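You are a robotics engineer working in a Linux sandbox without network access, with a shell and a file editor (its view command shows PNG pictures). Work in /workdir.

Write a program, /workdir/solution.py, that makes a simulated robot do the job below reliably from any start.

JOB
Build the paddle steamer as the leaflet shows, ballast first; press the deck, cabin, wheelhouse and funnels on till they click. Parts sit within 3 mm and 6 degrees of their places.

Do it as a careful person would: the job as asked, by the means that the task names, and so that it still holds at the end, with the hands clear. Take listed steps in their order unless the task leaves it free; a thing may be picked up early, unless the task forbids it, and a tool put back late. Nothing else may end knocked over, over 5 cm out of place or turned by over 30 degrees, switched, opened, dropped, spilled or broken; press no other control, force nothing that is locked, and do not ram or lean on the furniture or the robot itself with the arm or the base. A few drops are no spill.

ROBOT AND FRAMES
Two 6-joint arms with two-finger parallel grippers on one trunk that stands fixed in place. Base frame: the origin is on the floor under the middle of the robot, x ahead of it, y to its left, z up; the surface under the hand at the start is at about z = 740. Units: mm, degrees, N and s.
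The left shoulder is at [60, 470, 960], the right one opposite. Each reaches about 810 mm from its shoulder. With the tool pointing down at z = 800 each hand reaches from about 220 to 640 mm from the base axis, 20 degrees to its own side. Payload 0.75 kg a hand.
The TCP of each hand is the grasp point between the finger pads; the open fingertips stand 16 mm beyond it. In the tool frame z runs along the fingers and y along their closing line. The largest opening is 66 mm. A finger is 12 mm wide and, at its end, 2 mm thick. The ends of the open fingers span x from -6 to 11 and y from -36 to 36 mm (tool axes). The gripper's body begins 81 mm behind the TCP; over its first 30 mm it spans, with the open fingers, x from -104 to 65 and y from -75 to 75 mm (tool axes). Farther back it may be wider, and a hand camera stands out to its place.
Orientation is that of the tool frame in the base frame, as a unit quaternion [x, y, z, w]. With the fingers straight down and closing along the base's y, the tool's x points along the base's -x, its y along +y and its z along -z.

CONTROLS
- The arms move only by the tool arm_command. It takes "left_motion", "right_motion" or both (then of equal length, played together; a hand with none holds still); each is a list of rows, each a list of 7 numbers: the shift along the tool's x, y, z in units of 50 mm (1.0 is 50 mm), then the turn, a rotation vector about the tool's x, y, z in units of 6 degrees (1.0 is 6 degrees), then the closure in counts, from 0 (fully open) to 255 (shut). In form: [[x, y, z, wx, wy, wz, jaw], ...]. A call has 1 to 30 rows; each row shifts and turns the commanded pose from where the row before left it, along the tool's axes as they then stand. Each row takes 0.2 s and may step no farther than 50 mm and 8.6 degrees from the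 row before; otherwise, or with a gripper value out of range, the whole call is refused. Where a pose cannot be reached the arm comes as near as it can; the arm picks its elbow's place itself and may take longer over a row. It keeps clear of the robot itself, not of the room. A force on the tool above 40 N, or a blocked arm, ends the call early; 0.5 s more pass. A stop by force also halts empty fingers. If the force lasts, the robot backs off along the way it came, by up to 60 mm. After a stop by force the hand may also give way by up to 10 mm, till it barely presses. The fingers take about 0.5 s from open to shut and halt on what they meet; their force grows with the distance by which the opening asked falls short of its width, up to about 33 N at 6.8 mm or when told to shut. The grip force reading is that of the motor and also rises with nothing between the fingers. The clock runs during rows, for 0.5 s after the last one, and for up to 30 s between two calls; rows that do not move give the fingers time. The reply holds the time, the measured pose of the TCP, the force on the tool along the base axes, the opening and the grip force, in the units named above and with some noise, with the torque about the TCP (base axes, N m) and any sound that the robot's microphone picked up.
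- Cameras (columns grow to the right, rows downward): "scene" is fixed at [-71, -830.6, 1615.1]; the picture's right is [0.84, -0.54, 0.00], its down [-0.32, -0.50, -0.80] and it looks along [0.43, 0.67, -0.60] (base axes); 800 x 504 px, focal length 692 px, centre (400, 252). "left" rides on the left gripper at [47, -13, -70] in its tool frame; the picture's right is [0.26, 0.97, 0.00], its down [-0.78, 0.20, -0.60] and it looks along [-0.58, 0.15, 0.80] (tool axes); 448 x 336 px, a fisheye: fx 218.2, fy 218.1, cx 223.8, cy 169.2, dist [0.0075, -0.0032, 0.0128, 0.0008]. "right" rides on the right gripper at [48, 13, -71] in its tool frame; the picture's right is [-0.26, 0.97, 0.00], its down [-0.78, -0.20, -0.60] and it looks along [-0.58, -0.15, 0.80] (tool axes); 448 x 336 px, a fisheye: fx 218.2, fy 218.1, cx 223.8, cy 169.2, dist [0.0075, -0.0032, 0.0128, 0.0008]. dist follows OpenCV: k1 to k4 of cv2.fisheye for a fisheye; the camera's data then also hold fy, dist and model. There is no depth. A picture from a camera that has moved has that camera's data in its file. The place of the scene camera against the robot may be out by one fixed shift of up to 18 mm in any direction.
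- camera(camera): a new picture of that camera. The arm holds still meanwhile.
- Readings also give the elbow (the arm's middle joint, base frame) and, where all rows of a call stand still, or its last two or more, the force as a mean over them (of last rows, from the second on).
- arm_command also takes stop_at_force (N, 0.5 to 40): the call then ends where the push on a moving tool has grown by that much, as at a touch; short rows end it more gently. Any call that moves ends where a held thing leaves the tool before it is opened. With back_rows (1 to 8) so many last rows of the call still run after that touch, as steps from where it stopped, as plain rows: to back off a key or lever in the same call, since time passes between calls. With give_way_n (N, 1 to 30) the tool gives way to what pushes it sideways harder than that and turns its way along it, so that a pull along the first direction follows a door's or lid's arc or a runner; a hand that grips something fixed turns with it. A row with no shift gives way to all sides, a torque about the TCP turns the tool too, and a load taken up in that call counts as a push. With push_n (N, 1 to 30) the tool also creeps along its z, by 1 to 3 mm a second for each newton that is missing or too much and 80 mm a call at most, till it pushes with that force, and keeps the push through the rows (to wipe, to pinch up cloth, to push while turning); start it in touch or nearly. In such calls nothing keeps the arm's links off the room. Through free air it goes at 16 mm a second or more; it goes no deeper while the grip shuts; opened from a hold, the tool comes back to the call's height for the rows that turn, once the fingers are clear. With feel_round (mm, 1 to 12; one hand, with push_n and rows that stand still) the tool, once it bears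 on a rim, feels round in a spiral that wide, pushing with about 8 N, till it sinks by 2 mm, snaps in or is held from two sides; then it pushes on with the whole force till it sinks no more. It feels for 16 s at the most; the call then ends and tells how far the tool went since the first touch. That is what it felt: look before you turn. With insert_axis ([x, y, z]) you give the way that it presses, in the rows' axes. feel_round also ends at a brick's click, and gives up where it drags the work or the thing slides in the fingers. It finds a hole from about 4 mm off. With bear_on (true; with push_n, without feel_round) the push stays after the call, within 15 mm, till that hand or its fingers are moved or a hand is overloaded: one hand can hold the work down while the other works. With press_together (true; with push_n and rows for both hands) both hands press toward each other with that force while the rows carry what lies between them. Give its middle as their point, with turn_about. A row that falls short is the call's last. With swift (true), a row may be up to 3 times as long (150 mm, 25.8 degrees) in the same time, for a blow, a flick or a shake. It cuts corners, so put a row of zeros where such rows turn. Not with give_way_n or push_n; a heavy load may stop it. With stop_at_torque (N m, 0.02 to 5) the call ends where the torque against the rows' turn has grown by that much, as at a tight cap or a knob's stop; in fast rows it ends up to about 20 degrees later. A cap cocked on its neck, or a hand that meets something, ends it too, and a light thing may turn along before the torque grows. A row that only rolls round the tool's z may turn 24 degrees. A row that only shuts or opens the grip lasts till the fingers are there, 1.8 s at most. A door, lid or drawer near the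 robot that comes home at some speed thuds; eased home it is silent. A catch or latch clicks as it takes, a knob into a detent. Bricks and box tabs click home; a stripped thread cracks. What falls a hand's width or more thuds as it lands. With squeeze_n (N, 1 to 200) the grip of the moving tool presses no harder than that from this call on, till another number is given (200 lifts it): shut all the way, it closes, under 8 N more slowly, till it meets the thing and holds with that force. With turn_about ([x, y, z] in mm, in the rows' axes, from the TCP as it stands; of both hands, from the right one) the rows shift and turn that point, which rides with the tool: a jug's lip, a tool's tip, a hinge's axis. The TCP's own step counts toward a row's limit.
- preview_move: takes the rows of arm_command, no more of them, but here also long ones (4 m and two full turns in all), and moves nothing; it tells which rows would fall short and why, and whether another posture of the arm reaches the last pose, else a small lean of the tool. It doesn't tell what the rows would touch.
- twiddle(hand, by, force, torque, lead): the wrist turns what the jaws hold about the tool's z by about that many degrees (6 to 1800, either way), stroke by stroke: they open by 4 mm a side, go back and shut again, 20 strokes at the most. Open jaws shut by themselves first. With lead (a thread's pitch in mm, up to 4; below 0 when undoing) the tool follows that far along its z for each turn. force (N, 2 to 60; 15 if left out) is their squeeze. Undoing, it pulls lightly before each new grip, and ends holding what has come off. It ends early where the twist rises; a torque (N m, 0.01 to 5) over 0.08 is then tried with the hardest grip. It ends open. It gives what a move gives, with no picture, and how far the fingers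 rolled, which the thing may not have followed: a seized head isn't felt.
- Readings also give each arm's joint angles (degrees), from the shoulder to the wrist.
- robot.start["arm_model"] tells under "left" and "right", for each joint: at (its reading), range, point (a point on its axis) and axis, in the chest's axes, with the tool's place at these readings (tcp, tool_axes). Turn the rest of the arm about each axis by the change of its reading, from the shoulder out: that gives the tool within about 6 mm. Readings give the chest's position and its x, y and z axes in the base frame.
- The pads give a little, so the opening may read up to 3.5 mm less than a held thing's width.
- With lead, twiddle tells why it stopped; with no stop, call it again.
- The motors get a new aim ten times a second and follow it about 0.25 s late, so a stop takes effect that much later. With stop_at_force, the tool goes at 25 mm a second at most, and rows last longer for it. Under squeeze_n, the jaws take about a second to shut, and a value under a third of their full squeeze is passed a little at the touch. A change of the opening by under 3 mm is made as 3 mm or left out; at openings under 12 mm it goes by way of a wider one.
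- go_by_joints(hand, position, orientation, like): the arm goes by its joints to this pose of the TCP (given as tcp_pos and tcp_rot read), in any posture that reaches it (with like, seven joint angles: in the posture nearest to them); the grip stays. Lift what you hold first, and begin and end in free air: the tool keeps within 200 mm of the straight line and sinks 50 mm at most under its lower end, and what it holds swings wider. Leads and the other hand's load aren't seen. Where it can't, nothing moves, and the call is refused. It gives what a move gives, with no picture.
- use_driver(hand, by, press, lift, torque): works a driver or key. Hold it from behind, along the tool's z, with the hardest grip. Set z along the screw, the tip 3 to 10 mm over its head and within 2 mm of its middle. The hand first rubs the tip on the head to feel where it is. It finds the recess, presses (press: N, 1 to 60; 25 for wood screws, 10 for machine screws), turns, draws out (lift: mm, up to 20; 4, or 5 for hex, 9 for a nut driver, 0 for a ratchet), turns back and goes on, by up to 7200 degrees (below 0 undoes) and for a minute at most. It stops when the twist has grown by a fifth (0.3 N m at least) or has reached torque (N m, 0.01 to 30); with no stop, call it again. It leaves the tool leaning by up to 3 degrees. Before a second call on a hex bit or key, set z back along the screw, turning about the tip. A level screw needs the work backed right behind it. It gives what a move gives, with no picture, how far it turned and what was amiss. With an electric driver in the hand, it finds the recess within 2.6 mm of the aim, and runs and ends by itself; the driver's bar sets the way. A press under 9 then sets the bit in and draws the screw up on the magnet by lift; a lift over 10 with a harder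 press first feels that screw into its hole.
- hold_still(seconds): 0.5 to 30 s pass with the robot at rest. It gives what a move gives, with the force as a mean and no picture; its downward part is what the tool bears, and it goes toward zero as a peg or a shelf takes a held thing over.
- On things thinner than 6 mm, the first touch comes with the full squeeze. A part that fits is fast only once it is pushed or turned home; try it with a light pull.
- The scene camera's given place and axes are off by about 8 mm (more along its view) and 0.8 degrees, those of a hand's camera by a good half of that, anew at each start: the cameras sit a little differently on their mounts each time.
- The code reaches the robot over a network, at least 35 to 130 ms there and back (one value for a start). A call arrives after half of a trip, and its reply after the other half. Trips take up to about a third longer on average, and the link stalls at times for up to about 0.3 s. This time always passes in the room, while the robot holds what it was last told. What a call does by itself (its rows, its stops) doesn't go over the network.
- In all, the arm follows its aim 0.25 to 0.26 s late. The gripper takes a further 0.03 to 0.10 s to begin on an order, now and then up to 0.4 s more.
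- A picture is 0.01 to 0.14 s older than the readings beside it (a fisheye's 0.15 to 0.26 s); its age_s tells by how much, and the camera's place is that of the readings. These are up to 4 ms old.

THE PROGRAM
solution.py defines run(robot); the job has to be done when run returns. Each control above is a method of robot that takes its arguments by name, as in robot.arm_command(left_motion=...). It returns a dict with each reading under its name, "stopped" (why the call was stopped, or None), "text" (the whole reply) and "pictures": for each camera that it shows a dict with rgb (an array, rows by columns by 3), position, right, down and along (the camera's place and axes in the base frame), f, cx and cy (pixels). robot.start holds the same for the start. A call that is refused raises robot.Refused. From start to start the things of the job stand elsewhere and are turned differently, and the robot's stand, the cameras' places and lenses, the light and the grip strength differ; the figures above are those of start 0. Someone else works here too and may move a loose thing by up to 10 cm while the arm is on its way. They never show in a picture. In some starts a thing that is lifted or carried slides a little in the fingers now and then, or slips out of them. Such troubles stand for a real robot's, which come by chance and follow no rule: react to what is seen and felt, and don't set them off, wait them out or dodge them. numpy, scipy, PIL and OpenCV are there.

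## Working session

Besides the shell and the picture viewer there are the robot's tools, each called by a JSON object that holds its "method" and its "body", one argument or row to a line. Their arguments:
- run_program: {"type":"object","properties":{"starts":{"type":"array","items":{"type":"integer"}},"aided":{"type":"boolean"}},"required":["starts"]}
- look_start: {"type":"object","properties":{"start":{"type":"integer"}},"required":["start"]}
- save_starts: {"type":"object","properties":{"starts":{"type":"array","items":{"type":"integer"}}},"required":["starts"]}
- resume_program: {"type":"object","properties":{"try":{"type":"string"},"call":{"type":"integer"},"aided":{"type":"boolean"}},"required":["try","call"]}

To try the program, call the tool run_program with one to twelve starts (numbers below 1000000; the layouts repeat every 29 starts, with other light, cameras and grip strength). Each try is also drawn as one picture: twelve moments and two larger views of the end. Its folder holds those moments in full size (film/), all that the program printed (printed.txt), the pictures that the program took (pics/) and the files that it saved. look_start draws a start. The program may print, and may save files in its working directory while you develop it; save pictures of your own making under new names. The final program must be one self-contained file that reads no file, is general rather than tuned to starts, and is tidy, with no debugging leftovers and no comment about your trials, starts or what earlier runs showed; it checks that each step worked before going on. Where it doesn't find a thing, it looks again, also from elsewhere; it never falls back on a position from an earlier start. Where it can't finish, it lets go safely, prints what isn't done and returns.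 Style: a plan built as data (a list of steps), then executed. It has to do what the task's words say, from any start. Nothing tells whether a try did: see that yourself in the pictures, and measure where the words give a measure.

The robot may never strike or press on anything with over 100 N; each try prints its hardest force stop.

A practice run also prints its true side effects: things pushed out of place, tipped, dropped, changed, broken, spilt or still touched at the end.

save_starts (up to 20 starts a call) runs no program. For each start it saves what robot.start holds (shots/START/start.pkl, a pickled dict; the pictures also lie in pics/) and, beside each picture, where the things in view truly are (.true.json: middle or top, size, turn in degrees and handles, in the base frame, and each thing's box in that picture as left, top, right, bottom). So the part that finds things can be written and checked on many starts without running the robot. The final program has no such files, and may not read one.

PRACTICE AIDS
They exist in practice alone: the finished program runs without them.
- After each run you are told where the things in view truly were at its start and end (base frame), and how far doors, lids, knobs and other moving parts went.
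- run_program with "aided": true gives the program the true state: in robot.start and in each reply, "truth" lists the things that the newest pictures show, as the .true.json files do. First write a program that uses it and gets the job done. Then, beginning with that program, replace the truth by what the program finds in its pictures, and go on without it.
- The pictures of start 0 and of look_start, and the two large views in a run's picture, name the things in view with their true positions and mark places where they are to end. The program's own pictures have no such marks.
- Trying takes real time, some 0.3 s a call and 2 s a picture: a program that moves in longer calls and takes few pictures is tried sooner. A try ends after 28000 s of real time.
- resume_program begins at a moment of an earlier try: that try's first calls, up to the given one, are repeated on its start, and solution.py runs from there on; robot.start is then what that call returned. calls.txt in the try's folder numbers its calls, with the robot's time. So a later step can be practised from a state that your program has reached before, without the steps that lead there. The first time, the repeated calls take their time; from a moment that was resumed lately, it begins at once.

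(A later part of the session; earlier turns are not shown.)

```bash
cd /workdir && cat src/c_parts.py src/d_view.py
```

```text
# Every part has its own axes: x toward the bow, z up from its foot (the deck's from its top face).

HALF_PLAN = [(107, 7), (90, 23.6), (69, 36), (45, 43.5), (19, 46), (-107, 46)]
PLAN = np.array(HALF_PLAN + [(x, -y) for x, y in HALF_PLAN[::-1]], float)
BALLAST_BAYS = (-63, 10)
AXLE = (-141, 0, 29.6)
RIM, FLOOR, DECK, ROOF = 34.1, 2.5, 37.1, 29.2
BOARD = 8


def decal(outline, paint, normal, at):
    return stack([(outline, -0.3), (outline, 0.05)], paint).moved(pose(at, np.c_[np.cross(Z, normal), Z, normal]))


def hull_lofts():
    inner = inset(PLAN, 3.5)
    lofts = [stack([(PLAN * [0.955, 0.85], 0), (PLAN, 22), (PLAN, RIM), (inner, RIM), (inset(PLAN, 4.1), FLOOR)], "red")]
    for x in BALLAST_BAYS:
        outer, inner = rectangle(36.2, 26.2, x), rectangle(32.4, 22.4, x)
        lofts.append(stack([(outer, FLOOR), (outer, 9), (inner, 9), (inner, FLOOR)], "red", closed=True))
    profile = [(-155, 41), (-148.1, 41), (-144.8, 35), (-144.7, 27), (-137.3, 27), (-137.2, 35), (-133.9, 41),
               (-127.1, 41), (-121.1, 27), (-107, 27)]
    for y in (33, -33):
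        rings = [[(x, y + 2.85, z), (x, y - 2.85, z), (x, y - 2.85, 13), (x, y + 2.85, 13)] for x, z in profile]
        lofts.append(Loft(np.array(rings), "red"))
    return lofts


def deck_lofts():
    lofts = [stack([(PLAN, -3), (PLAN, 0)], "tan"), block(80.3, 38.3, 0, 16, "tan", -24), tube(8.1, 5.7, 0, 16, "tan", 78)]
    for side in (1, -1):
        lofts.append(lathe([(4.3, 0), (4.3, 14.3), (3, 16.2)], "tan", -88, 24 * side, sides=16))
        lofts.append(tube(13, 11.2, 0, 6.6, "tan", 44, 22 * side))
    return lofts


def cabin_lofts():
    lofts = [block(88, 45.5, 0, ROOF, "white"), block(20.3, 28.3, ROOF, 38.5, "white", 28.3)]
    lofts += [lathe([(6.35, ROOF), (6.35, 42.2), (5.15, 44)], "white", x) for x in (-31.2, -4)]
    porthole = lathe([(4.5, 0)], "glass", sides=12).rings[0, :, :2]
    return lofts + [decal(porthole, "glass", side * Y, (k * 22.1, side * 22.75, 13.8))
                    for side in (1, -1) for k in (-1.5, -0.5, 0.5, 1.5)]


def wheelhouse_lofts():
    lofts = [block(27.4, 35.5, 0, 27, "blue"), block(31, 39, 27, 30, "blue")]
    for side in (1, -1):
        lofts.append(decal(rectangle(19.9, 10.6), "pane", side * Y, (0, side * 17.75, 15.6)))
        lofts += [decal(rectangle(12.4, 10.6), "pane", side * X, (side * 13.7, y, 15.6)) for y in (9.2, -9.2)]
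    return lofts


def wheel_lofts():
    """The wheel's z is its axle, and its origin the middle."""
    lofts = [lathe([(25.2, -22), (25.2, 22)], "yellow"), lathe([(2.6, -39.2), (2.6, 39.2)], "steel", sides=12)]
    for low, high, radius, sides in ((22, 25.3, 26, 36), (25.3, 28.7, 5.8, 12)):
        lofts += [lathe([(radius, z0), (radius, z1)], "yellow", sides=sides) for z0, z1 in ((low, high), (-high, -low))]
    return lofts


def lifebuoy_lofts():
    profile = [(10.3 + 4.7 * np.sin(angle), 4.9 - 4.9 * np.cos(angle)) for angle in np.arange(12) * np.pi / 6]
    return [lathe(profile, "buoy", closed=True)]


def pennant_lofts():
    flag = np.array([(5.5, 3.3), (29.5, 12.6), (5.5, 20.2)])
    return [tube(6, 4.2, 0, 21.8, "red"), stack([(flag, -1), (flag, 1)], "red").moved(spin(Z * 180) @ spin(X * 90))]


# Levels of a finger along the tool's z: z, its x from and to, and its y from and to beyond half the opening.
FINGER = np.array([
    [-81, -20, 18.5, 8.1, 27.2], [-58.7, -19.5, 18.6, 8, 27.1], [-55.5, -26.1, 24.4, 7.6, 26.9],
    [-50.2, -26.5, 27.2, 7, 26.4], [-45.2, -24.2, 26.7, 6.3, 25.9], [-35.1, -20.4, 18.4, 5.2, 24.6],
    [-10, -11.4, 13.3, 2.75, 13.9], [16, -1.5, 8.4, -0.1, 1.7]])


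def fingers(opening, spare=0.0):
    levels = FINGER + np.array([0, -spare, spare, opening / 2 - spare, opening / 2 + spare])
    return Shape([Loft(np.array([[(x1, s * y1, z), (x0, s * y1, z), (x0, s * y0, z), (x1, s * y0, z)][::s]
                                 for z, x0, x1, y0, y1 in levels]), "finger") for s in (1, -1)], 2)


@dataclass
class Kind:
    name: str
    lofts: list
    paint: str
    rests: tuple = ((0, 0, 0),)     # the turns in which it can lie on a table, the usual one first
    folds: int = 1                  # how often it repeats round its z; 0 if it is round
    flips: bool = False             # it is the same upside down
    foot: float = 0                 # how far it reaches down beyond what shows of it

    def __post_init__(self):
        self.shape = Shape(self.lofts, np.clip(np.ptp(self.lofts[0].rings[..., 0]) / 80, 1.2, 4))
        self.skin = np.vstack([self.shape.skin(3 + self.shape.radius / 40), self.shape.corners])
        self.skin = self.skin[np.unique(np.round(self.skin / 2.5), axis=0, return_index=True)[1]]

    def lowest(self, frame):
        return apply(frame, self.shape.corners)[:, 2].min() - self.foot

    def middle(self, frame):
        return apply(frame, self.shape.middle)

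    def resting(self, rotation, spot):
        """Its pose in that attitude, with its middle over the spot and its lowest point at the spot's height."""
        frame = pose(rotation=rotation)
        return shifted(frame, spot - np.r_[self.middle(frame)[:2], self.lowest(frame)])

    def twins(self, steps=24):
        """The turns that leave it looking the same."""
        count, middle = self.folds or steps, pose(self.shape.middle * Z)
        return np.array([spin(Z * 360 * k / count) @ middle @ spin(X * flip) @ inverse(middle)
                         for flip in (0, 180)[:1 + self.flips] for k in range(count)])


UPRIGHT, ON_SIDE, ON_END, INVERTED = (0, 0, 0), (90, 0, 0), (0, 90, 0), (180, 0, 0)
KINDS = {kind.name: kind for kind in [
    Kind("board", [block(260, 320, 0, BOARD, "teal")], "teal", folds=2),
    Kind("hull", hull_lofts(), "red"),
    Kind("ballast", [block(29.8, 19.8, 0, 20.3, "steel")], "steel", (UPRIGHT, ON_END), folds=2, flips=True),
    Kind("wheel", wheel_lofts(), "yellow", (ON_SIDE, (30, 0, 0)), folds=0, flips=True),
    Kind("deck", deck_lofts(), "tan", foot=7),
    Kind("barrel", [lathe([(8.95, 0), (10.1, 8.7), (10.1, 10.9), (10.1, 17.1), (10.1, 19.3), (8.95, 28)],
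                          lambda band, sector: "hoop" if band in (1, 3) else "green")],
         "green", (UPRIGHT, ON_SIDE), folds=0, flips=True),
    Kind("lifebuoy", lifebuoy_lofts(), "buoy", folds=0, flips=True),
    Kind("cabin", cabin_lofts(), "white", (UPRIGHT, ON_SIDE, (-90, 0, 0))),
    Kind("funnel", [lathe([(7.4, 15), (7.4, 0), (10, 0), (10, 35.6), (6.7, 35.6), (6.7, 43.5), (5.25, 46)], "yellow")],
         "yellow", (UPRIGHT, ON_SIDE, INVERTED), folds=0),
    Kind("wheelhouse", wheelhouse_lofts(), "blue", (UPRIGHT, (86, 0, 0), (0, 86, 0), INVERTED), folds=2),
    Kind("mast", [lathe([(4.5, 0), (4.5, 16), (6, 16), (6, 70.3), (2.9, 70.3), (2.9, 94.5), (1.9, 96)], "brown")],
         "brown", (UPRIGHT, ON_SIDE), folds=0),
    Kind("funnel top", [tube(11, 8.4, 0, 15, "black")], "black", (UPRIGHT, ON_SIDE), folds=0, flips=True),
    Kind("pennant", pennant_lofts(), "red", (UPRIGHT, INVERTED, (82, -8.4, 8.4), (-82, -8.4, -8.4))),
]}


# ---------------------------------------------------------------- pictures and edge fitting

# ---------------------------------------------------------------- pictures and edge fitting


# The ranges of hue, saturation and value in which each paint shows.
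PAINTS = {
    "red": ((-25, 15), (0.25, 2), (0.08, 2)),
    "orange": ((14, 35), (0.52, 2), (0.3, 2)),
    "brown": ((18, 42), (0.56, 2), (0.1, 0.55)),
    "tan": ((27, 54), (0.12, 0.85), (0.15, 2)),
    "yellow": ((42.5, 75), (0.6, 2), (0.15, 2)),
    "green": ((105, 163), (0.24, 2), (0.12, 2)),
    "teal": ((164, 195), (0.25, 2), (0.1, 2)),
    "blue": ((194, 232), (0.34, 2), (0.12, 2)),
    "pane": (None, (-1, 0.6), (0.2, 2)),
    "hoop": (None, (-1, 2), (-1, 0.33)),
    "glass": ((140, 225), (0.12, 2), (0.08, 2)),
    "white": (None, (-1, 0.25), (0.3, 2)),
    "steel": (None, (-1, 0.2), (0.2, 2)),
    "black": (None, (-1, 2), (-1, 0.2)),
    "finger": (None, (-1, 2), (-1, 0.3)),
}
WOOD = np.array([1.135, 1, 0.76])


def white_balance(picture):
    """Gains that give the table's wood its usual colour."""
    rgb = np.asarray(picture["rgb"], np.float32)
    hue, saturation, value = cv2.split(cv2.cvtColor(rgb / 255, cv2.COLOR_RGB2HSV))
    wood = rgb[(abs(hue - 40) < 18) & (abs(saturation - 0.34) < 0.2) & (abs(value - 0.66) < 0.3)]
    return WOOD / np.median(wood / wood[:, 1:2], 0) if len(wood) > 3000 else np.ones(3)


def camera_pose(picture):
    axes = np.array([picture["right"], picture["down"], picture["along"]]).T
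    return pose(picture["position"], Rotation.from_matrix(axes).as_matrix())


class View:
    """One picture with its lens, and the camera's pose in the room (x right, y down, z along)."""

    def __init__(self, picture, gains=1):
        self.rgb = np.ascontiguousarray(picture["rgb"] * gains, np.float32)
        self.hsv = cv2.split(cv2.cvtColor(cv2.GaussianBlur(self.rgb, (3, 3), 0.7) / 255, cv2.COLOR_RGB2HSV))
        self.maps = {}
        self.fingers = []
        self.focal = np.array([picture["f"], picture.get("fy", picture["f"])])
        self.centre = np.array([picture["cx"], picture["cy"]])
        self.fisheye = picture.get("dist")
        self.frame = np.eye(4)
        self.size = np.array(self.rgb.shape[1::-1])
        self.open = np.ones(self.rgb.shape[:2], np.float32)     # where no finger is in the way

    @property
    def eye(self):
        return self.frame[:3, 3]

    def place(self, frame, shape, tool):
        """Sets the camera's pose, and the shape and pose of the fingers before it."""
        self.frame, self.fingers = frame, [(shape, tool)]
        share = np.linspace(0, 1, 6)[:, None, None, None]
        borders = shape.quads + (np.roll(shape.quads, -1, 1) - shape.quads) * share
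        self.open = self.shows(np.indices(self.size).T, 1).astype(np.float32)
        self.open[-36:] = 0
        for border in self.project(apply(tool, borders.transpose(1, 2, 0, 3).reshape(len(shape.quads), -1, 3))):
            cv2.fillPoly(self.open, [np.round(border).astype(np.int32)], 0)
        self.open = cv2.erode(self.open, np.ones((3, 3)))

    def like(self, paint):
        """For each pixel, how well it matches the paint (0 to 1)."""
        if paint == "buoy" and paint not in self.maps:
            near = cv2.dilate(self.like("orange"), np.ones((21, 21)))
            both = np.maximum(self.like("orange"), self.like("white") * near)
            self.maps[paint] = cv2.morphologyEx(both, cv2.MORPH_CLOSE, np.ones((4, 4)))
        if paint not in self.maps:
            hues, *ranges = PAINTS[paint]
            inside = [np.minimum(c - low, high - c) / 0.1 for c, (low, high) in zip(self.hsv[1:], ranges)]
            if hues:
                inside.append(((hues[1] - hues[0]) / 2 - abs((self.hsv[0] - sum(hues) / 2 + 180) % 360 - 180)) / 6)
            self.maps[paint] = np.clip(0.5 + np.min(inside, 0), 0, 1)
        return self.maps[paint]

    def likeness(self, pixels, paints):
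        """How well each row of pixels matches its own paint."""
        result = np.zeros(pixels.shape[:-1])
        for paint in set(paints) - {""}:
            result[paints == paint] = sample(self.like(paint), pixels[paints == paint])
        return result

    def _stretch(self, angle):
        return 1 + np.polyval([*self.fisheye[::-1], 0], angle * angle)

    def project(self, points):
        local = (points - self.eye) @ self.frame[:3, :3]
        if self.fisheye is None:
            scale = 1 / np.maximum(local[..., 2], 1e-3)
        else:
            off_axis = np.hypot(local[..., 0], local[..., 1]) + 1e-9
            angle = np.arctan2(off_axis, local[..., 2])
            scale = angle * self._stretch(np.minimum(angle, 1.3)) / off_axis
        return local[..., :2] * scale[..., None] * self.focal + self.centre

    def rays(self, pixels):
        plane = (np.asarray(pixels, float) - self.centre) / self.focal
        if self.fisheye is None:
            local = unit(np.concatenate([plane, np.ones_like(plane[..., :1])], -1))
        else:
            bent = np.linalg.norm(plane, axis=-1, keepdims=True) + 1e-9
            angle = bent
            for _ in range(5):
                angle = bent / self._stretch(angle)
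            local = np.concatenate([plane / bent * np.sin(angle), np.cos(angle)], -1)
        return local @ self.frame[:3, :3].T

    def on_level(self, pixels, height):
        """Where the pixels' rays come down to that height."""
        rays = self.rays(pixels)
        return self.eye + rays * ((height - self.eye[2]) / np.minimum(rays[..., 2:], -1e-3))

    def shows(self, pixels, margin=3):
        inside = ((pixels >= margin) & (pixels <= self.size - 1 - margin)).all(-1)
        if self.fisheye is not None:
            inside &= np.linalg.norm(pixels - self.centre, axis=-1) < self.size[0] / 2 + 8 - margin
        return inside


def sample(image, pixels):
    """The image's values at the pixels, interpolated."""
    flat = pixels.reshape(-1, 2).astype(np.float32)
    count = len(flat)
    grid = np.resize(flat if count else np.zeros((1, 2), np.float32), (count // 256 + 1, 256, 2))
    values = cv2.remap(image, grid, None, cv2.INTER_LINEAR, borderMode=cv2.BORDER_REPLICATE)
    return values.reshape(-1, *image.shape[2:])[:count].reshape(*pixels.shape[:-1], *image.shape[2:])


def cast(eye, rays, solids):
    """Where unit rays first meet one of the solids, given as (shape, frame): distance, paint and normal."""
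    distance, paints, normals = np.full(len(rays), np.inf), np.full(len(rays), "", "U6"), np.zeros((len(rays), 3))
    for shape, frame in solids:
        origin, local = apply(inverse(frame), eye), rays @ frame[:3, :3]
        reach = np.maximum(local @ (shape.middle - origin), 0)
        index = np.flatnonzero(np.linalg.norm(origin + local * reach[:, None] - shape.middle, axis=1) < shape.radius)
        if not len(index):
            continue
        depth = ((shape.quads[:, 0] - origin) * shape.normals).sum(1)
        front = np.flatnonzero(depth < 0)
        quads = shape.quads[front] - origin
        walls = np.cross(quads, np.roll(quads, -1, 1)).astype(np.float32)
        near = local[index].astype(np.float32)
        inside = near @ walls[:, 0].T <= 0
        for side in (1, 2, 3):
            inside &= near @ walls[:, side].T <= 0
        ray, face = np.nonzero(inside)
        ray, face = index[ray], front[face]
        hit = depth[face] / np.minimum((local[ray] * shape.normals[face]).sum(1), -1e-9)
        np.minimum.at(distance, ray, hit)
        first = hit == distance[ray]
        paints[ray[first]] = shape.colours[face[first]]
        normals[ray[first]] = shape.normals[face[first]] @ frame[:3, :3].T
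    return distance, paints, normals


class Edges:
    """Points on the visible edges of a shape, and the steps in the picture that may belong to them."""

    def __init__(self, view, shape, frame, others=(), limit=500):
        self.view = view
        rays = unit(shape.points - apply(inverse(frame), view.eye))
        facing = -np.einsum("nij,nj->ni", shape.normals[shape.sides], rays)
        usable = np.where(shape.sharp, facing.max(1) > 0.06, (facing > 0).sum(1) == 1)
        index = np.flatnonzero(usable & view.shows(view.project(apply(frame, shape.points))))
        stride = max(1.0, len(index) / limit)
        index = index[(np.arange(int(len(index) / stride)) * stride).astype(int)]
        face = shape.sides[index, facing[index].argmax(1)]
        steps = shape.steps[index] * stride
        across = unit(np.cross(steps, rays[index]))
        across *= np.sign((across * (shape.points[index] - shape.quads[face].mean(1))).sum(1, keepdims=True))

        points = apply(frame, shape.points[index])
        beside = points + 0.2 * across @ frame[:3, :3].T - view.eye
        distance, behind, normals = cast(view.eye, unit(beside), [(shape, frame), *others, *view.fingers])
        beyond = distance - np.linalg.norm(beside, axis=1)
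        own_normals = shape.normals[face] @ frame[:3, :3].T
        same = behind == shape.colours[face]
        flush = same & (beyond < 1) & ((normals * own_normals).sum(1) > 0.95)
        keep = (beyond > -1) & ~flush
        brighter = own_normals[:, 2] - normals[:, 2]
        self.index, self.points = index[keep], shape.points[index[keep]]
        self.paints, self.behind, self.same = shape.colours[face[keep]], behind[keep], same[keep]
        self.brighter = np.where(same & (abs(brighter) > 0.5), np.sign(brighter), 0)[keep]
        self.mirror = (self.paints == "steel") & (own_normals[keep, 2] < 0.7)

        points = points[keep]
        self.pixels = view.project(points)
        slope = (view.project(points[:, None] + 0.1 * np.eye(3)) - self.pixels[:, None]) / 0.1
        along = np.einsum("ni,nij->nj", steps[keep] @ frame[:3, :3].T, slope)
        normals = unit(along[:, ::-1] * [1, -1])
        pull = np.einsum("nij,nj->ni", slope, normals)
        sign = np.sign(((across[keep] @ frame[:3, :3].T) * pull).sum(1, keepdims=True))
        self.normals, self.pull = normals * sign, pull * sign      # outward; pixels per mm along them
        self.lengths = np.minimum(np.linalg.norm(along, axis=1), 6)

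        # Edges that run close together blur into one, and tell less.
        a, b = cKDTree(self.pixels).query_pairs(5, output_type="ndarray").T
        apart = abs(((self.pixels[a] - self.pixels[b]) * (self.normals[a] + self.normals[b]) / 2).sum(1))
        facing = (self.normals[a] * self.normals[b]).sum(1)
        apart = np.where(facing < -0.9, abs(((self.pixels[a] - self.pixels[b]) * self.normals[a]).sum(1)), apart)
        rivals = (facing < -0.9) | ((facing > 0.9) & (apart > 0.5))
        room = np.full(len(points), 5.0)
        np.minimum.at(room, np.r_[a[rivals], b[rivals]], np.tile(apart[rivals], 2))
        self.clarity = np.clip((room - 2) / 3, 0.12, 1)

    def search(self, reach, keep=4):
        """Finds the best steps along each normal: their offsets in pixels and their strengths (0 to 1)."""
        offsets = np.arange(-reach - 1.5, reach + 1.6, 0.5)
        line = self.pixels[:, None] + offsets[:, None] * self.normals[:, None]
        aside = (self.normals[:, ::-1] * [1, -1])[:, None]
        colour = sum(sample(self.view.rgb, line + k * aside) for k in (-1.2, 0, 1.2)) / 3
        change = colour[:, 3:] + colour[:, 2:-1] - colour[:, 1:-2] - colour[:, :-3]
        level = 40 + (colour[:, 3:] + colour[:, :-3]).mean(2) / 2
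        steep = np.linalg.norm(change, axis=2)
        before, here, after = steep[:, :-2], steep[:, 1:-1], steep[:, 2:]
        contrast = np.where((here >= before) & (here > after), here / level[:, 1:-1], 0)
        place = offsets[2:-3] + 0.25 + 0.25 * np.clip((after - before) / (2 * here - before - after + 1e-6), -1, 1)

        spots = self.pixels[:, None] + place[..., None] * self.normals[:, None]
        inner = self.view.likeness(spots - 1.7 * self.normals[:, None], self.paints)
        outer = self.view.likeness(spots + 1.7 * self.normals[:, None], self.paints)
        fitting = (0.1 + 0.9 * inner) * np.where(self.same[:, None], 0.2 + 0.8 * outer, 1 - 0.75 * outer)
        fitting[self.mirror] = 0.6
        fitting[self.brighter[:, None] * change[:, 1:-1].sum(2) > 0] *= 0.1
        strengths = fitting * contrast ** 2 / (contrast ** 2 + 0.2 ** 2)
        best = np.argsort(-strengths, axis=1)[:, :keep]
        self.offsets, self.strengths = np.take_along_axis(place, best, 1), np.take_along_axis(strengths, best, 1)
        return self

    def match(self, motion, spread):
        """Shares each point, moved by so many pixels, out among its steps: the mean miss and its weight."""
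        misses = self.offsets - motion[:, None]
        fits = self.strengths / (1 + (misses / spread) ** 2 / 3) ** 3
        total = fits.sum(1)
        return (fits * misses).sum(1) / (total + 1e-9), total * self.strengths.max(1) ** 0.5 / (total + 0.2)
```

```bash
cd /workdir && cat src/e_fit.py src/f_search.py
```

```text
# Schedules of (search reach, expected miss), both in pixels.
NEAR = ((4, 1.5), (3, 0.8))
MEDIUM = ((10, 4), (6, 2), *NEAR)
FAR = ((26, 10), (18, 7), (14, 5), *MEDIUM)


def doubt(shift, tilt, axes=None):
    """Covariance of a pose: deviations in mm and degrees, one for all three axes or one each."""
    scale = np.kron(np.eye(2), np.eye(3) if axes is None else axes) * np.r_[np.ones(3) * shift, np.ones(3) * tilt]
    return scale @ scale.T


def lever(offset):
    """Turns a small change of pose about one point into the same change about a point at that offset."""
    result = np.eye(6)
    result[:3, 3:] = np.radians(np.cross(np.eye(3), offset)).T
    return result


@dataclass
class Fit:
    frame: np.ndarray
    covariance: np.ndarray
    evidence: np.ndarray    # what the pictures alone tell, as an information matrix
    quality: float          # the share of the expected edges that the pictures bear out
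    length: float           # of the expected edges, in pixels


def fit(views, solids, guess, prior, schedule, others=(), wobble=None, limit=500, start=None):
    """Moves a rigid group of (shape, place) pairs till its edges lie on those in the pictures.

    prior is the covariance of the guess; wobble that of each camera's own pose, if it is uncertain.
    """
    frame = guess if start is None else start
    offsets = np.zeros((len(views), 6))
    belief = np.linalg.inv(prior)
    for reach, spread in schedule:
        found = []
        for view, offset in zip(views, offsets):
            seen = nudged(frame, offset)
            placed = [(shape, seen @ place) for shape, place in solids]
            found.append([])
            for solid in placed:
                edges = Edges(view, *solid, [*others, *(other for other in placed if other is not solid)], limit)
                if len(edges.points):
                    arms = apply(solid[1], edges.points) - seen[:3, 3]
                    found[-1].append((edges.search(reach), np.c_[edges.pull, np.radians(np.cross(arms, edges.pull))]))
        change, before = np.zeros(6), offsets.copy()
        for _ in range(4):
            evidence, pull, support, length, terms = np.zeros((6, 6)), np.zeros(6), 0, 1e-6, []
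            for view, groups, offset, old in zip(views, found, offsets, before):
                normal, right = np.zeros((6, 6)), np.zeros(6)
                for edges, slopes in groups:
                    misses, weights = edges.match(slopes @ (change + offset - old), spread)
                    counts = edges.lengths * np.where(edges.same, 0.4, 1)
                    support, length = support + counts @ weights, length + counts.sum()
                    weights = weights * edges.lengths * edges.clarity / (8 * spread ** 2)
                    normal += slopes.T @ (slopes * weights[:, None])
                    right += slopes.T @ (weights * misses)
                arm = lever(frame[:3, 3] - view.eye)
                slack = np.zeros((6, 6)) if wobble is None else arm @ wobble @ arm.T
                damp = np.linalg.inv(np.eye(6) + normal @ slack)
                terms.append((slack, damp @ (right + normal @ offset), damp @ normal))
                evidence, pull = evidence + terms[-1][2], pull + terms[-1][1]
            step = np.linalg.solve(evidence + belief, pull - belief @ (difference(frame, guess) + change))
            change += step
            offsets = np.array([slack @ (right - normal @ step) for slack, right, normal in terms])
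        frame = nudged(frame, change)
    return Fit(frame, np.linalg.inv(evidence + belief), evidence, support / length, length)
def silhouette(kind, frame, project, size):
    """A picture of the part's lofts, each in its own grey."""
    image = np.zeros(size, np.uint8)
    for number, loft in enumerate(kind.lofts):
        corners = np.round(project(apply(frame, loft.rings.reshape(-1, 3))) * 16).astype(np.int32)
        cv2.fillConvexPoly(image, cv2.convexHull(corners), 200 if number else 100, cv2.LINE_8, 4)
    return image


def grain(image, softness):
    """The strength and direction of an image's edges, in two channels that ignore which side is brighter."""
    image = np.atleast_3d(cv2.GaussianBlur(image.astype(np.float32), (0, 0), 0.7))
    across, down = (np.atleast_3d(cv2.Sobel(image, -1, *order)) / 8 for order in ((1, 0), (0, 1)))
    power = (across ** 2 + down ** 2).mean(2, keepdims=True)
    return np.dstack([(across ** 2 - down ** 2).mean(2), (2 * across * down).mean(2)]) / (power + softness ** 2)


def guesses(view, kind, spot, span, count, rests=None):
    """The poses, lying within the span of a spot on a level surface, that best explain the picture there."""
    cell = kind.shape.radius / (26 if kind.shape.radius > 100 else 15)
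    level = spot + Z * min(kind.shape.radius / 2, 14)
    slant = np.linalg.norm(level - view.eye) / max(view.eye[2] - level[2], 1)
    half = int(kind.shape.radius * min(slant, 2.2) * 1.15 / cell) + 3
    slack = int(span / cell) + 1
    steps = np.arange(-half - slack, half + slack + 1) * cell
    pixels = view.project(level + steps[None, :, None] * X + steps[:, None, None] * Y)
    open_ = view.shows(pixels) * sample(view.open, pixels)
    paint = (sample(view.like(kind.paint), pixels) - 0.5) * open_
    colour = sample(view.rgb, pixels)
    lines = cv2.GaussianBlur(grain(np.log(colour + 30), 0.03) * cv2.erode(open_, np.ones((5, 5)))[..., None], (0, 0), 1)
    scene = np.dstack([paint, lines]).astype(np.float32)

    def project(points):
        rays = points - view.eye
        flat = view.eye + rays * ((level[2] - view.eye[2]) / np.minimum(rays[:, 2:], -1))
        return np.clip((flat - level)[:, :2] / cell + half, -1000, 1000)

    found = []
    for rest in rests or kind.rests:
        standing = abs(turn(rest)[2, 2]) > 0.99
        arc = 360 / (kind.folds or 360) if standing else 180 if kind.flips and abs(turn(rest)[2, 2]) < 0.1 else 360
        for yaw in np.arange(0, arc, 5 if kind.shape.radius > 100 else 15):
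            frame = kind.resting(turn(Z * yaw) @ turn(rest), spot)
            drawn = silhouette(kind, frame, project, (2 * half + 1,) * 2)
            inside = (drawn > 0).astype(np.float32)
            ring = cv2.dilate(inside, np.ones((5, 5))) - inside
            edges = grain(drawn, 8)
            if kind.paint == "steel":       # only its top shows the metal; the sides mirror the table
                top = pose(Z * (kind.middle(frame)[2] * 2 - spot[2]) * 0.99, np.diag([1, 1, 0.01])) @ frame
                inside = (silhouette(kind, top, project, drawn.shape) > 0).astype(np.float32)
                ring = cv2.dilate(inside, np.ones((5, 5))) - inside
            region = inside / (inside.sum() + 1) - ring / (ring.sum() + 1)
            template = np.dstack([region * (0.4 if kind.paint == "tan" else 1), edges / ((edges ** 2).sum() + 1)])
            scores = cv2.matchTemplate(scene, template.astype(np.float32), cv2.TM_CCORR)
            _, score, _, (column, row) = cv2.minMaxLoc(scores)
            found.append((score, rest, yaw, shifted(frame, np.array([column - slack, row - slack, 0]) * cell)))
    best = []
    for score, rest, yaw, frame in sorted(found, key=lambda entry: -entry[0]):
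        if not any(rest == r and abs((yaw - y + 180) % 360 - 180) < 25
                   and np.linalg.norm(kind.middle(frame) - kind.middle(f)) < kind.shape.radius / 2 for _, r, y, f in best):
            best.append((score, rest, yaw, frame))
    return [(score, frame) for score, _, _, frame in best[:count]]
```

```bash
cd /workdir && cat src/g_arm.py src/h_room.py src/k_ways.py
```

```text
# ---------------------------------------------------------------- the arms

UPPER_ARM, FOREARM, HAND = np.array([60.0, 0, 300]), 299.7, 199.6
JOINT_AXES = (Z, Y, Y, X, Y, X)
JOINT_RANGES = np.array([[-168, 168], [-95, 64], [27, 168], [-120, 120], [13, 119], [-169, 169]])
LINK_WEIGHTS = np.array([0, 7.75, 3.14, 4.02, 1.13, 5.4])      # N
SAG = np.array([0, 0.175, 0.16, 0.55, 0.25, 0])                # degrees that each joint gives per N m
FRICTION = np.array([0.28, 0.69, 0.43, 0.11, 0.07, 0.27])      # degrees by which each joint trails its command
WIDEST = 66.0
DOWN = np.diag([-1.0, 1, -1])


class Mishap(Exception):
    """Something did not go as planned; the step is tried afresh."""


class Arm:
    """One arm with its gripper and camera. Its poses and joint angles are the true ones, as far as they are known."""

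    def __init__(self, robot, name):
        self.robot, self.name = robot, name
        self.side = 1 if name == "left" else -1
        self.shoulder = np.array([60.0, 470 * self.side, 960])
        self.offsets = np.zeros(6)          # true joint angles less the ones read
        self.jaw, self.sounds = 0, ""
        self.note(robot.start)
        picture = robot.start["pictures"][name]
        self.mount, self.gains = inverse(self.tool) @ camera_pose(picture), white_balance(picture)
        self.command = None                 # unknown until the arm is given an absolute pose

    # Kinematics; these take one posture or a stack of them.

    def chain(self, joints):
        """The tool's pose, and the axis and place of each joint."""
        angles = np.asarray(joints, float) - [0, 0, 90, 0, 0, 0]
        rotation, place, axes, places = np.eye(3), self.shoulder, [], []
        for number, (axis, link) in enumerate(zip(JOINT_AXES, (0 * X, UPPER_ARM, FOREARM * X, 0 * X, 0 * X, HAND * X))):
            rotation = rotation @ turns(axis, angles[..., number])
            axes.append(rotation @ axis)
            places.append(place + 0 * axes[-1])
            place = place + rotation @ link
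        return pose(place, rotation @ turn(Y * 90)), np.stack(axes, -2), np.stack(places, -2)

    def pose_at(self, joints):
        return self.chain(joints)[0]

    def slopes(self, joints, point):
        """How a point of the tool shifts and the tool turns for a degree of each joint."""
        tool, axes, places = self.chain(joints)
        return np.c_[np.radians(np.cross(axes, apply(tool, point) - places)), axes].T

    def joints_for(self, tool):
        """The joint angles for a tool pose; NaN where it is too far."""
        wrist = tool[..., :3, 3] - HAND * tool[..., :3, 2] - self.shoulder
        span, upper = np.linalg.norm(wrist, axis=-1), np.linalg.norm(UPPER_ARM)
        with np.errstate(invalid="ignore"):
            rise = np.arccos((upper ** 2 + span ** 2 - FOREARM ** 2) / (2 * upper * span))
            bend = np.arccos((span ** 2 - upper ** 2 - FOREARM ** 2) / (2 * upper * FOREARM))
        crank = np.arctan2(UPPER_ARM[0], UPPER_ARM[2])
        waist = np.degrees(np.arctan2(wrist[..., 1], wrist[..., 0]))
        shoulder, elbow = np.degrees(np.arccos(wrist[..., 2] / span) - rise - crank), np.degrees(bend + crank)
        rest = (turns(Z, waist) @ turns(Y, shoulder + elbow - 90)).swapaxes(-1, -2) @ tool[..., :3, :3] @ turn(Y * -90)
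        hand = np.degrees([np.arctan2(rest[..., 1, 0], -rest[..., 2, 0]), np.arccos(rest[..., 0, 0].clip(-1, 1)),
                           np.arctan2(rest[..., 0, 1], rest[..., 0, 2])])
        return np.stack([waist, shoulder, elbow, *hand], -1)

    def strain(self, tool):
        """How awkward a pose is: 0 for an easy one, infinite for one out of reach."""
        joints = self.joints_for(tool)
        room = np.minimum(joints - JOINT_RANGES[:, 0], JOINT_RANGES[:, 1] - joints)
        return np.where((room > 0).all(-1), (np.clip(1 - room / [10, 10, 22, 50, 20, 10], 0, 1) ** 2).sum(-1), np.inf)

    def command_for(self, joints, direction=0, push=0):
        """The pose to command for these angles, allowing for gravity, friction and a downward push."""
        tool, axes, places = self.chain(joints)
        centres = np.array([places[0], places[1] + 0.7 * (places[2] - places[1]), places[2] + 0.35 * (places[3] - places[2]),
                            places[2] + 0.85 * (places[3] - places[2]), apply(tool, [0, 0, -155]), apply(tool, [15, 0, -95])])
        levers = np.einsum("ja,jla->jl", axes, np.cross(np.vstack([centres, tool[:3, 3]]) - places[:, None], -Z)) / 1000
        load = np.triu(levers[:, :6]) @ LINK_WEIGHTS - push * levers[:, 6]
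        friction = FRICTION * [1, abs(load[1]) / 7, 1, 1, 1, 1]
        return self.pose_at(joints - self.offsets + direction * friction - SAG * load)

    # Readings

    def note(self, reply):
        """Takes in a reply. The angles are read coarsely, so the tool's read pose refines them."""
        self.angles, self.gap = list(reply[self.name + "_joint angles"]), reply[self.name + "_finger_gap"]
        self.sounds += reply["text"]
        coarse = np.delete(self.angles, 2) * [-self.side, 1, 1, -self.side, 1, -self.side]
        read = pose(reply[self.name + "_tcp_pos"], Rotation.from_quat(reply[self.name + "_tcp_rot"]).as_matrix())
        slopes, error = self.slopes(coarse, (0, 0, 0)), difference(read, self.pose_at(coarse))
        self.read = coarse + slopes.T @ np.linalg.solve(slopes @ slopes.T + 3 * np.eye(6), error)

    @property
    def joints(self):
        return self.read + self.offsets

    @property
    def tool(self):
        return self.pose_at(self.joints)

    def snap(self):
        view = View(self.robot.camera(camera=self.name)["pictures"][self.name], self.gains)
        view.taken = (self.read, self.gap)
        return self.placed(view)

    def placed(self, view):
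        """Gives one of this arm's pictures the camera pose that the present calibration implies."""
        read, gap = view.taken
        tool = self.pose_at(read + self.offsets)
        view.place(tool @ self.mount, fingers(gap, 0.4), tool)
        return view

    # Motion

    def send(self, rows):
        for first in range(0, len(rows), 30):
            motion = [[float(value) for value in row] for row in rows[first:first + 30]]
            reply = self.robot.arm_command(**{self.name + "_motion": motion})
            self.note(reply)
            if reply["stopped"]:
                self.command = None
                raise Mishap(f"the {self.name} arm was stopped: {reply['stopped']}")

    def anchor(self):
        """Rows are steps from the last command, so that has to be known: sets it to where the arm is."""
        command = self.command_for(self.joints)
        self.note(self.robot.go_by_joints(hand=self.name, position=command[:3, 3].tolist(), like=self.angles,
                                          orientation=Rotation.from_matrix(command[:3, :3]).as_quat().tolist()))
        self.command = command

    def rows_to(self, command):
        step, self.command = inverse(self.command) @ command, command
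        rotation = turn_vector(step)
        count = int(max(np.linalg.norm(step[:3, 3]) / 49, np.linalg.norm(rotation) / 8.5)) + 1
        return [[*step[:3, 3] @ turn(rotation * k / count) / (50 * count), *rotation / (6 * count), self.jaw]
                for k in range(count)]

    def follow(self, path, push=0):
        """Goes through a list of postures, and then eases off so that the joints do not creep on."""
        if self.command is None:
            self.anchor()
        rows, turning, direction = [], self.joints, np.zeros(6)
        for joints in [*path, path[-1]]:
            moved = abs(joints - turning) > 0.025
            direction, turning = np.where(moved, np.sign(joints - turning), direction), np.where(moved, joints, turning)
            rows += self.rows_to(self.command_for(joints, direction, push))
        self.send(rows + self.rows_to(self.command_for(path[-1])))

    def line(self, start, end, pace):
        """The postures along a straight way between two poses, slowing down at its end."""
        change = difference(end, start)
        count = int(max(np.linalg.norm(change[:3]) / pace, np.linalg.norm(change[3:]) / 6)) + 1
        shares = [*np.arange(1, count) / count, 1 - 0.3 / count, 1]
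        path = self.joints_for(np.array([nudged(start, change * share) for share in shares]))
        if np.isnan(path).any() or abs(np.diff(path, axis=0)).max() > 90:
            raise Mishap(f"the {self.name} arm cannot go straight there")
        return list(path)

    def slide(self, tool, pace=12, push=0):
        self.follow(self.line(self.tool, tool, pace), push)

    def settle(self, tool, point=(0, 0, 0), tolerance=0.45, tries=3):
        """Takes out what is left of the error at a point of the tool, above all sideways.

        Small steps are left to the wrist, whose joints stick least.
        """
        slack, missed = np.array([tolerance, tolerance, 2, 1, 1, 1]), np.zeros(6)
        for _ in range(tries):
            joints, now = self.joints, self.tool
            error = np.r_[apply(tool, point) - apply(now, point), difference(tool, now)[3:]] / slack
            if abs(error).max() < 1:
                break
            slopes, reluctance = self.slopes(joints, point) / slack[:, None], np.array([30, 15, 15, 0.1, 0.1, 0.1])
            for _ in range(2):
                step = np.linalg.solve(slopes.T @ slopes + np.diag(reluctance), slopes.T @ error)
                reluctance = np.where(abs(step) < FRICTION * [0.3, 0.2, 0.3, 0, 0, 0.5], 1e9, 0.1)
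            extra = np.where(missed * step > 0, 0.6 * missed, 0)
            self.follow([joints + (step + extra) / 2, joints + step + extra])
            missed = np.clip(joints + step + extra - self.joints, -0.3, 0.3)

    def set_opening(self, opening, at_once=True):
        self.jaw = int(round(255 * np.clip(1 - opening / WIDEST, 0, 1)))
        if at_once:
            self.send([[0] * 6 + [self.jaw]] * 2)
# ---------------------------------------------------------------- what is where

TABLE = 740.0
TABLE_FROM, TABLE_TO = np.array([170, -680]), np.array([870, 680])
WOBBLE = doubt(0.8, 0.25)       # of a calibrated camera's pose
BODY = np.array([[-104, 65], [-75, 75], [-230, -81]])
CAMERA_BOX = np.array([[20, 72], [-40, 40], [-81, -62]])


@dataclass(eq=False)
class Thing:
    kind: Kind
    frame: np.ndarray
    covariance: np.ndarray = field(default_factory=lambda: doubt(2, 2))
    score: float = 0            # how well the pictures bear it out
    distance: float = np.inf    # from which it was seen best

    @property
    def solid(self):
        return self.kind.shape, self.frame

    @property
    def middle(self):
        return self.kind.middle(self.frame)

    @property
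    def skin(self):
        return apply(self.frame, self.kind.skin)


def gripper_corners(tools, opening):
    tips = itertools.product((-3, 10), (-opening / 2 - 2, opening / 2 + 2), (16,))
    return apply(tools, [*tips, *itertools.product(*BODY), *itertools.product(*CAMERA_BOX)])


def clearance(tools, openings, points, enough=30):
    """For each tool pose, how near the gripper comes to the points, on its way in along its fingers too."""
    result = np.full(len(tools), float(enough))
    for number, (tool, half) in enumerate(zip(tools, np.broadcast_to(openings, len(tools)) / 2)):
        x, y, z = tool[:3, :3].T @ (points - tool[:3, 3]).T
        near = (z < 16 + enough) & (abs(y) < 75 + enough) & (abs(x + 16) < 88 + enough) & (z > BODY[2, 0] - enough)
        if near.any():
            x, y, z = x[near], abs(y[near]), z[near]
            back, front, outer = (np.interp(z, FINGER[:, 0], FINGER[:, column]) for column in (1, 2, 4))
            gaps = [np.max([back - x, x - front, half - y, y - half - outer, z - 16], 0)]
            gaps += [np.max([box[0, 0] - x, x - box[0, 1], y - box[1, 1], z - box[2, 1]], 0) for box in (BODY, CAMERA_BOX)]
            result[number] = min(enough, np.min(gaps))
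    return result


class Room:
    def __init__(self):
        self.boards, self.leaflet = [], []
        self.loose = []         # parts that lie about
        self.boat = []          # the hull, and the parts fitted so far
        self.held = []

    @property
    def things(self):
        return [*self.leaflet, *self.loose, *self.boat, *self.held]

    def obstacles(self, but=None):
        return np.vstack([np.zeros((1, 3))] + [thing.skin for thing in self.leaflet + self.loose + self.boat if thing is not but])

    def ground(self, points, margin=0):
        """The height of the table, or of a board, under the points."""
        height = np.full(np.shape(points)[:-1], TABLE)
        for board in self.boards:
            beyond = abs(apply(inverse(board.frame), points)[..., :2]) - board.kind.shape.corners[0, :2]
            height = np.where(beyond.max(-1) < margin, TABLE + BOARD, height)
        return height

    def headroom(self, points):
        return (points[..., 2] - self.ground(points, 4)).min(-1)
# ---------------------------------------------------------------- ways through the room

SIGHT = unit([-0.26, 0.08, 0.96])      # from a camera, in its tool's axes, to where the fingers hide least
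LOOKING = np.array([turn(Z * yaw) @ DOWN @ turn(Y * pitch) @ turn(X * roll)
                    for yaw in range(0, 360, 20) for pitch in (-20, 0, 18, 36) for roll in (-24, 0, 24)])


def raised(arm, tool, height):
    """The pose brought up to a height, and drawn in as far as the arm needs for that."""
    tool = shifted(tool, Z * max(0, height - tool[2, 3]))
    inward = unit((arm.shoulder - tool[:3, 3]) * [1, 1, 0])
    tools = shifted(tool, inward * np.array([0, *range(6, 200, 6), *range(-6, -100, -6)])[:, None])
    easy = np.isfinite(arm.strain(tools))
    return tools[easy.argmax()] if easy.any() else None


def travel(room, arm, goal, floor=TABLE + 70, margin=18):
    """Goes up, across and down to a pose, no higher than the things on the way ask for."""
    start, points, best = arm.tool, room.obstacles(), (-np.inf, None)
    tree = cKDTree(points)
    loads = [apply(inverse(start), thing.skin[::3]) for thing in room.held]
    opening = arm.gap if room.held else max(arm.gap, WIDEST * (1 - arm.jaw / 255))
    for lift in (0, 15, 30, 45, 60, 80, 105, 135, 170):
        corners = [raised(arm, tool, min(start[2, 3], goal[2, 3]) + lift) for tool in (start, goal)]
        if any(corner is None for corner in corners):
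            break
        first, last = (arm.joints_for(corner) for corner in corners)
        count = int((abs(last - first) / [3.5, 4, 6, 7, 7, 7]).max()) + 2
        across = np.linspace(first, last, count)
        tools = arm.pose_at(np.linspace(first, last, 2 * count))
        spare = [clearance(tools, opening, points).min(), gripper_corners(tools, opening)[..., 2].min() - floor + margin]
        for load in loads:
            swept = apply(tools, load)
            spare += [tree.query(swept, distance_upper_bound=30)[0].min(), room.headroom(swept).min()]
        best = max(best, (min(spare), (corners, across)), key=lambda entry: entry[0])
        if best[0] >= margin:
            break
    if best[0] < 5:
        raise Mishap(f"no free way for the {arm.name} arm")
    (up, over), across = best[1]
    path = [*(arm.line(start, up, 25) if not np.allclose(start, up) else []), *across]
    path += arm.line(over, goal, 20) if not np.allclose(over, goal) else [across[-1]]
    arm.follow(path)


def viewpoint(room, arm, target, distance, earlier=(), floor=TABLE + 70):
    """The best pose from which the arm's camera sees a point, unlike the earlier ones: its cost and the pose."""
    reaches = distance * np.array([1, 1.2, 1.45, 1.75])
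    sights = arm.mount[:3, 3] + SIGHT * [1, arm.side, 1] * reaches[:, None]
    tools = pose(target - np.einsum("rij,dj->dri", LOOKING, sights), LOOKING)
    costs = arm.strain(tools) + 3 * (reaches[:, None] / distance - 1)
    tools, costs = tools[np.isfinite(costs)], costs[np.isfinite(costs)]
    eyes, corners = apply(tools, arm.mount[None, :3, 3])[:, 0], gripper_corners(tools, WIDEST)
    slant = angle_between(eyes - target, Z)
    costs += (angle_between(tools[:, :3, 2], -Z) / 40) ** 2 + ((slant - 20) / 18) ** 2
    costs += abs(arm.joints_for(tools) - arm.joints).max(1) / 130
    for tool in earlier:
        unlike = np.linalg.norm(turn_vector(tools[:, :3, :3] @ tool[:3, :3].T), axis=1)
        costs += 4 * np.exp(-(unlike / 60) ** 2 - (np.linalg.norm(tools[:, :3, 3] - tool[:3, 3], axis=1) / 200) ** 2)
    allowed = corners[..., 2].min(1) > floor
    if not room.leaflet:
        allowed &= corners[..., 0].max(1) < TABLE_TO[0] - 190
    points = room.obstacles()
    for number in np.flatnonzero(allowed)[np.argsort(costs[allowed])]:
        if clearance(tools[number, None], WIDEST, points)[0] > 22:
            return costs[number], tools[number]
    return np.inf, None


def park(room, arm):
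    travel(room, arm, pose([300, 450 * arm.side, TABLE + 210], turn(Z * 60 * -arm.side) @ DOWN))
```

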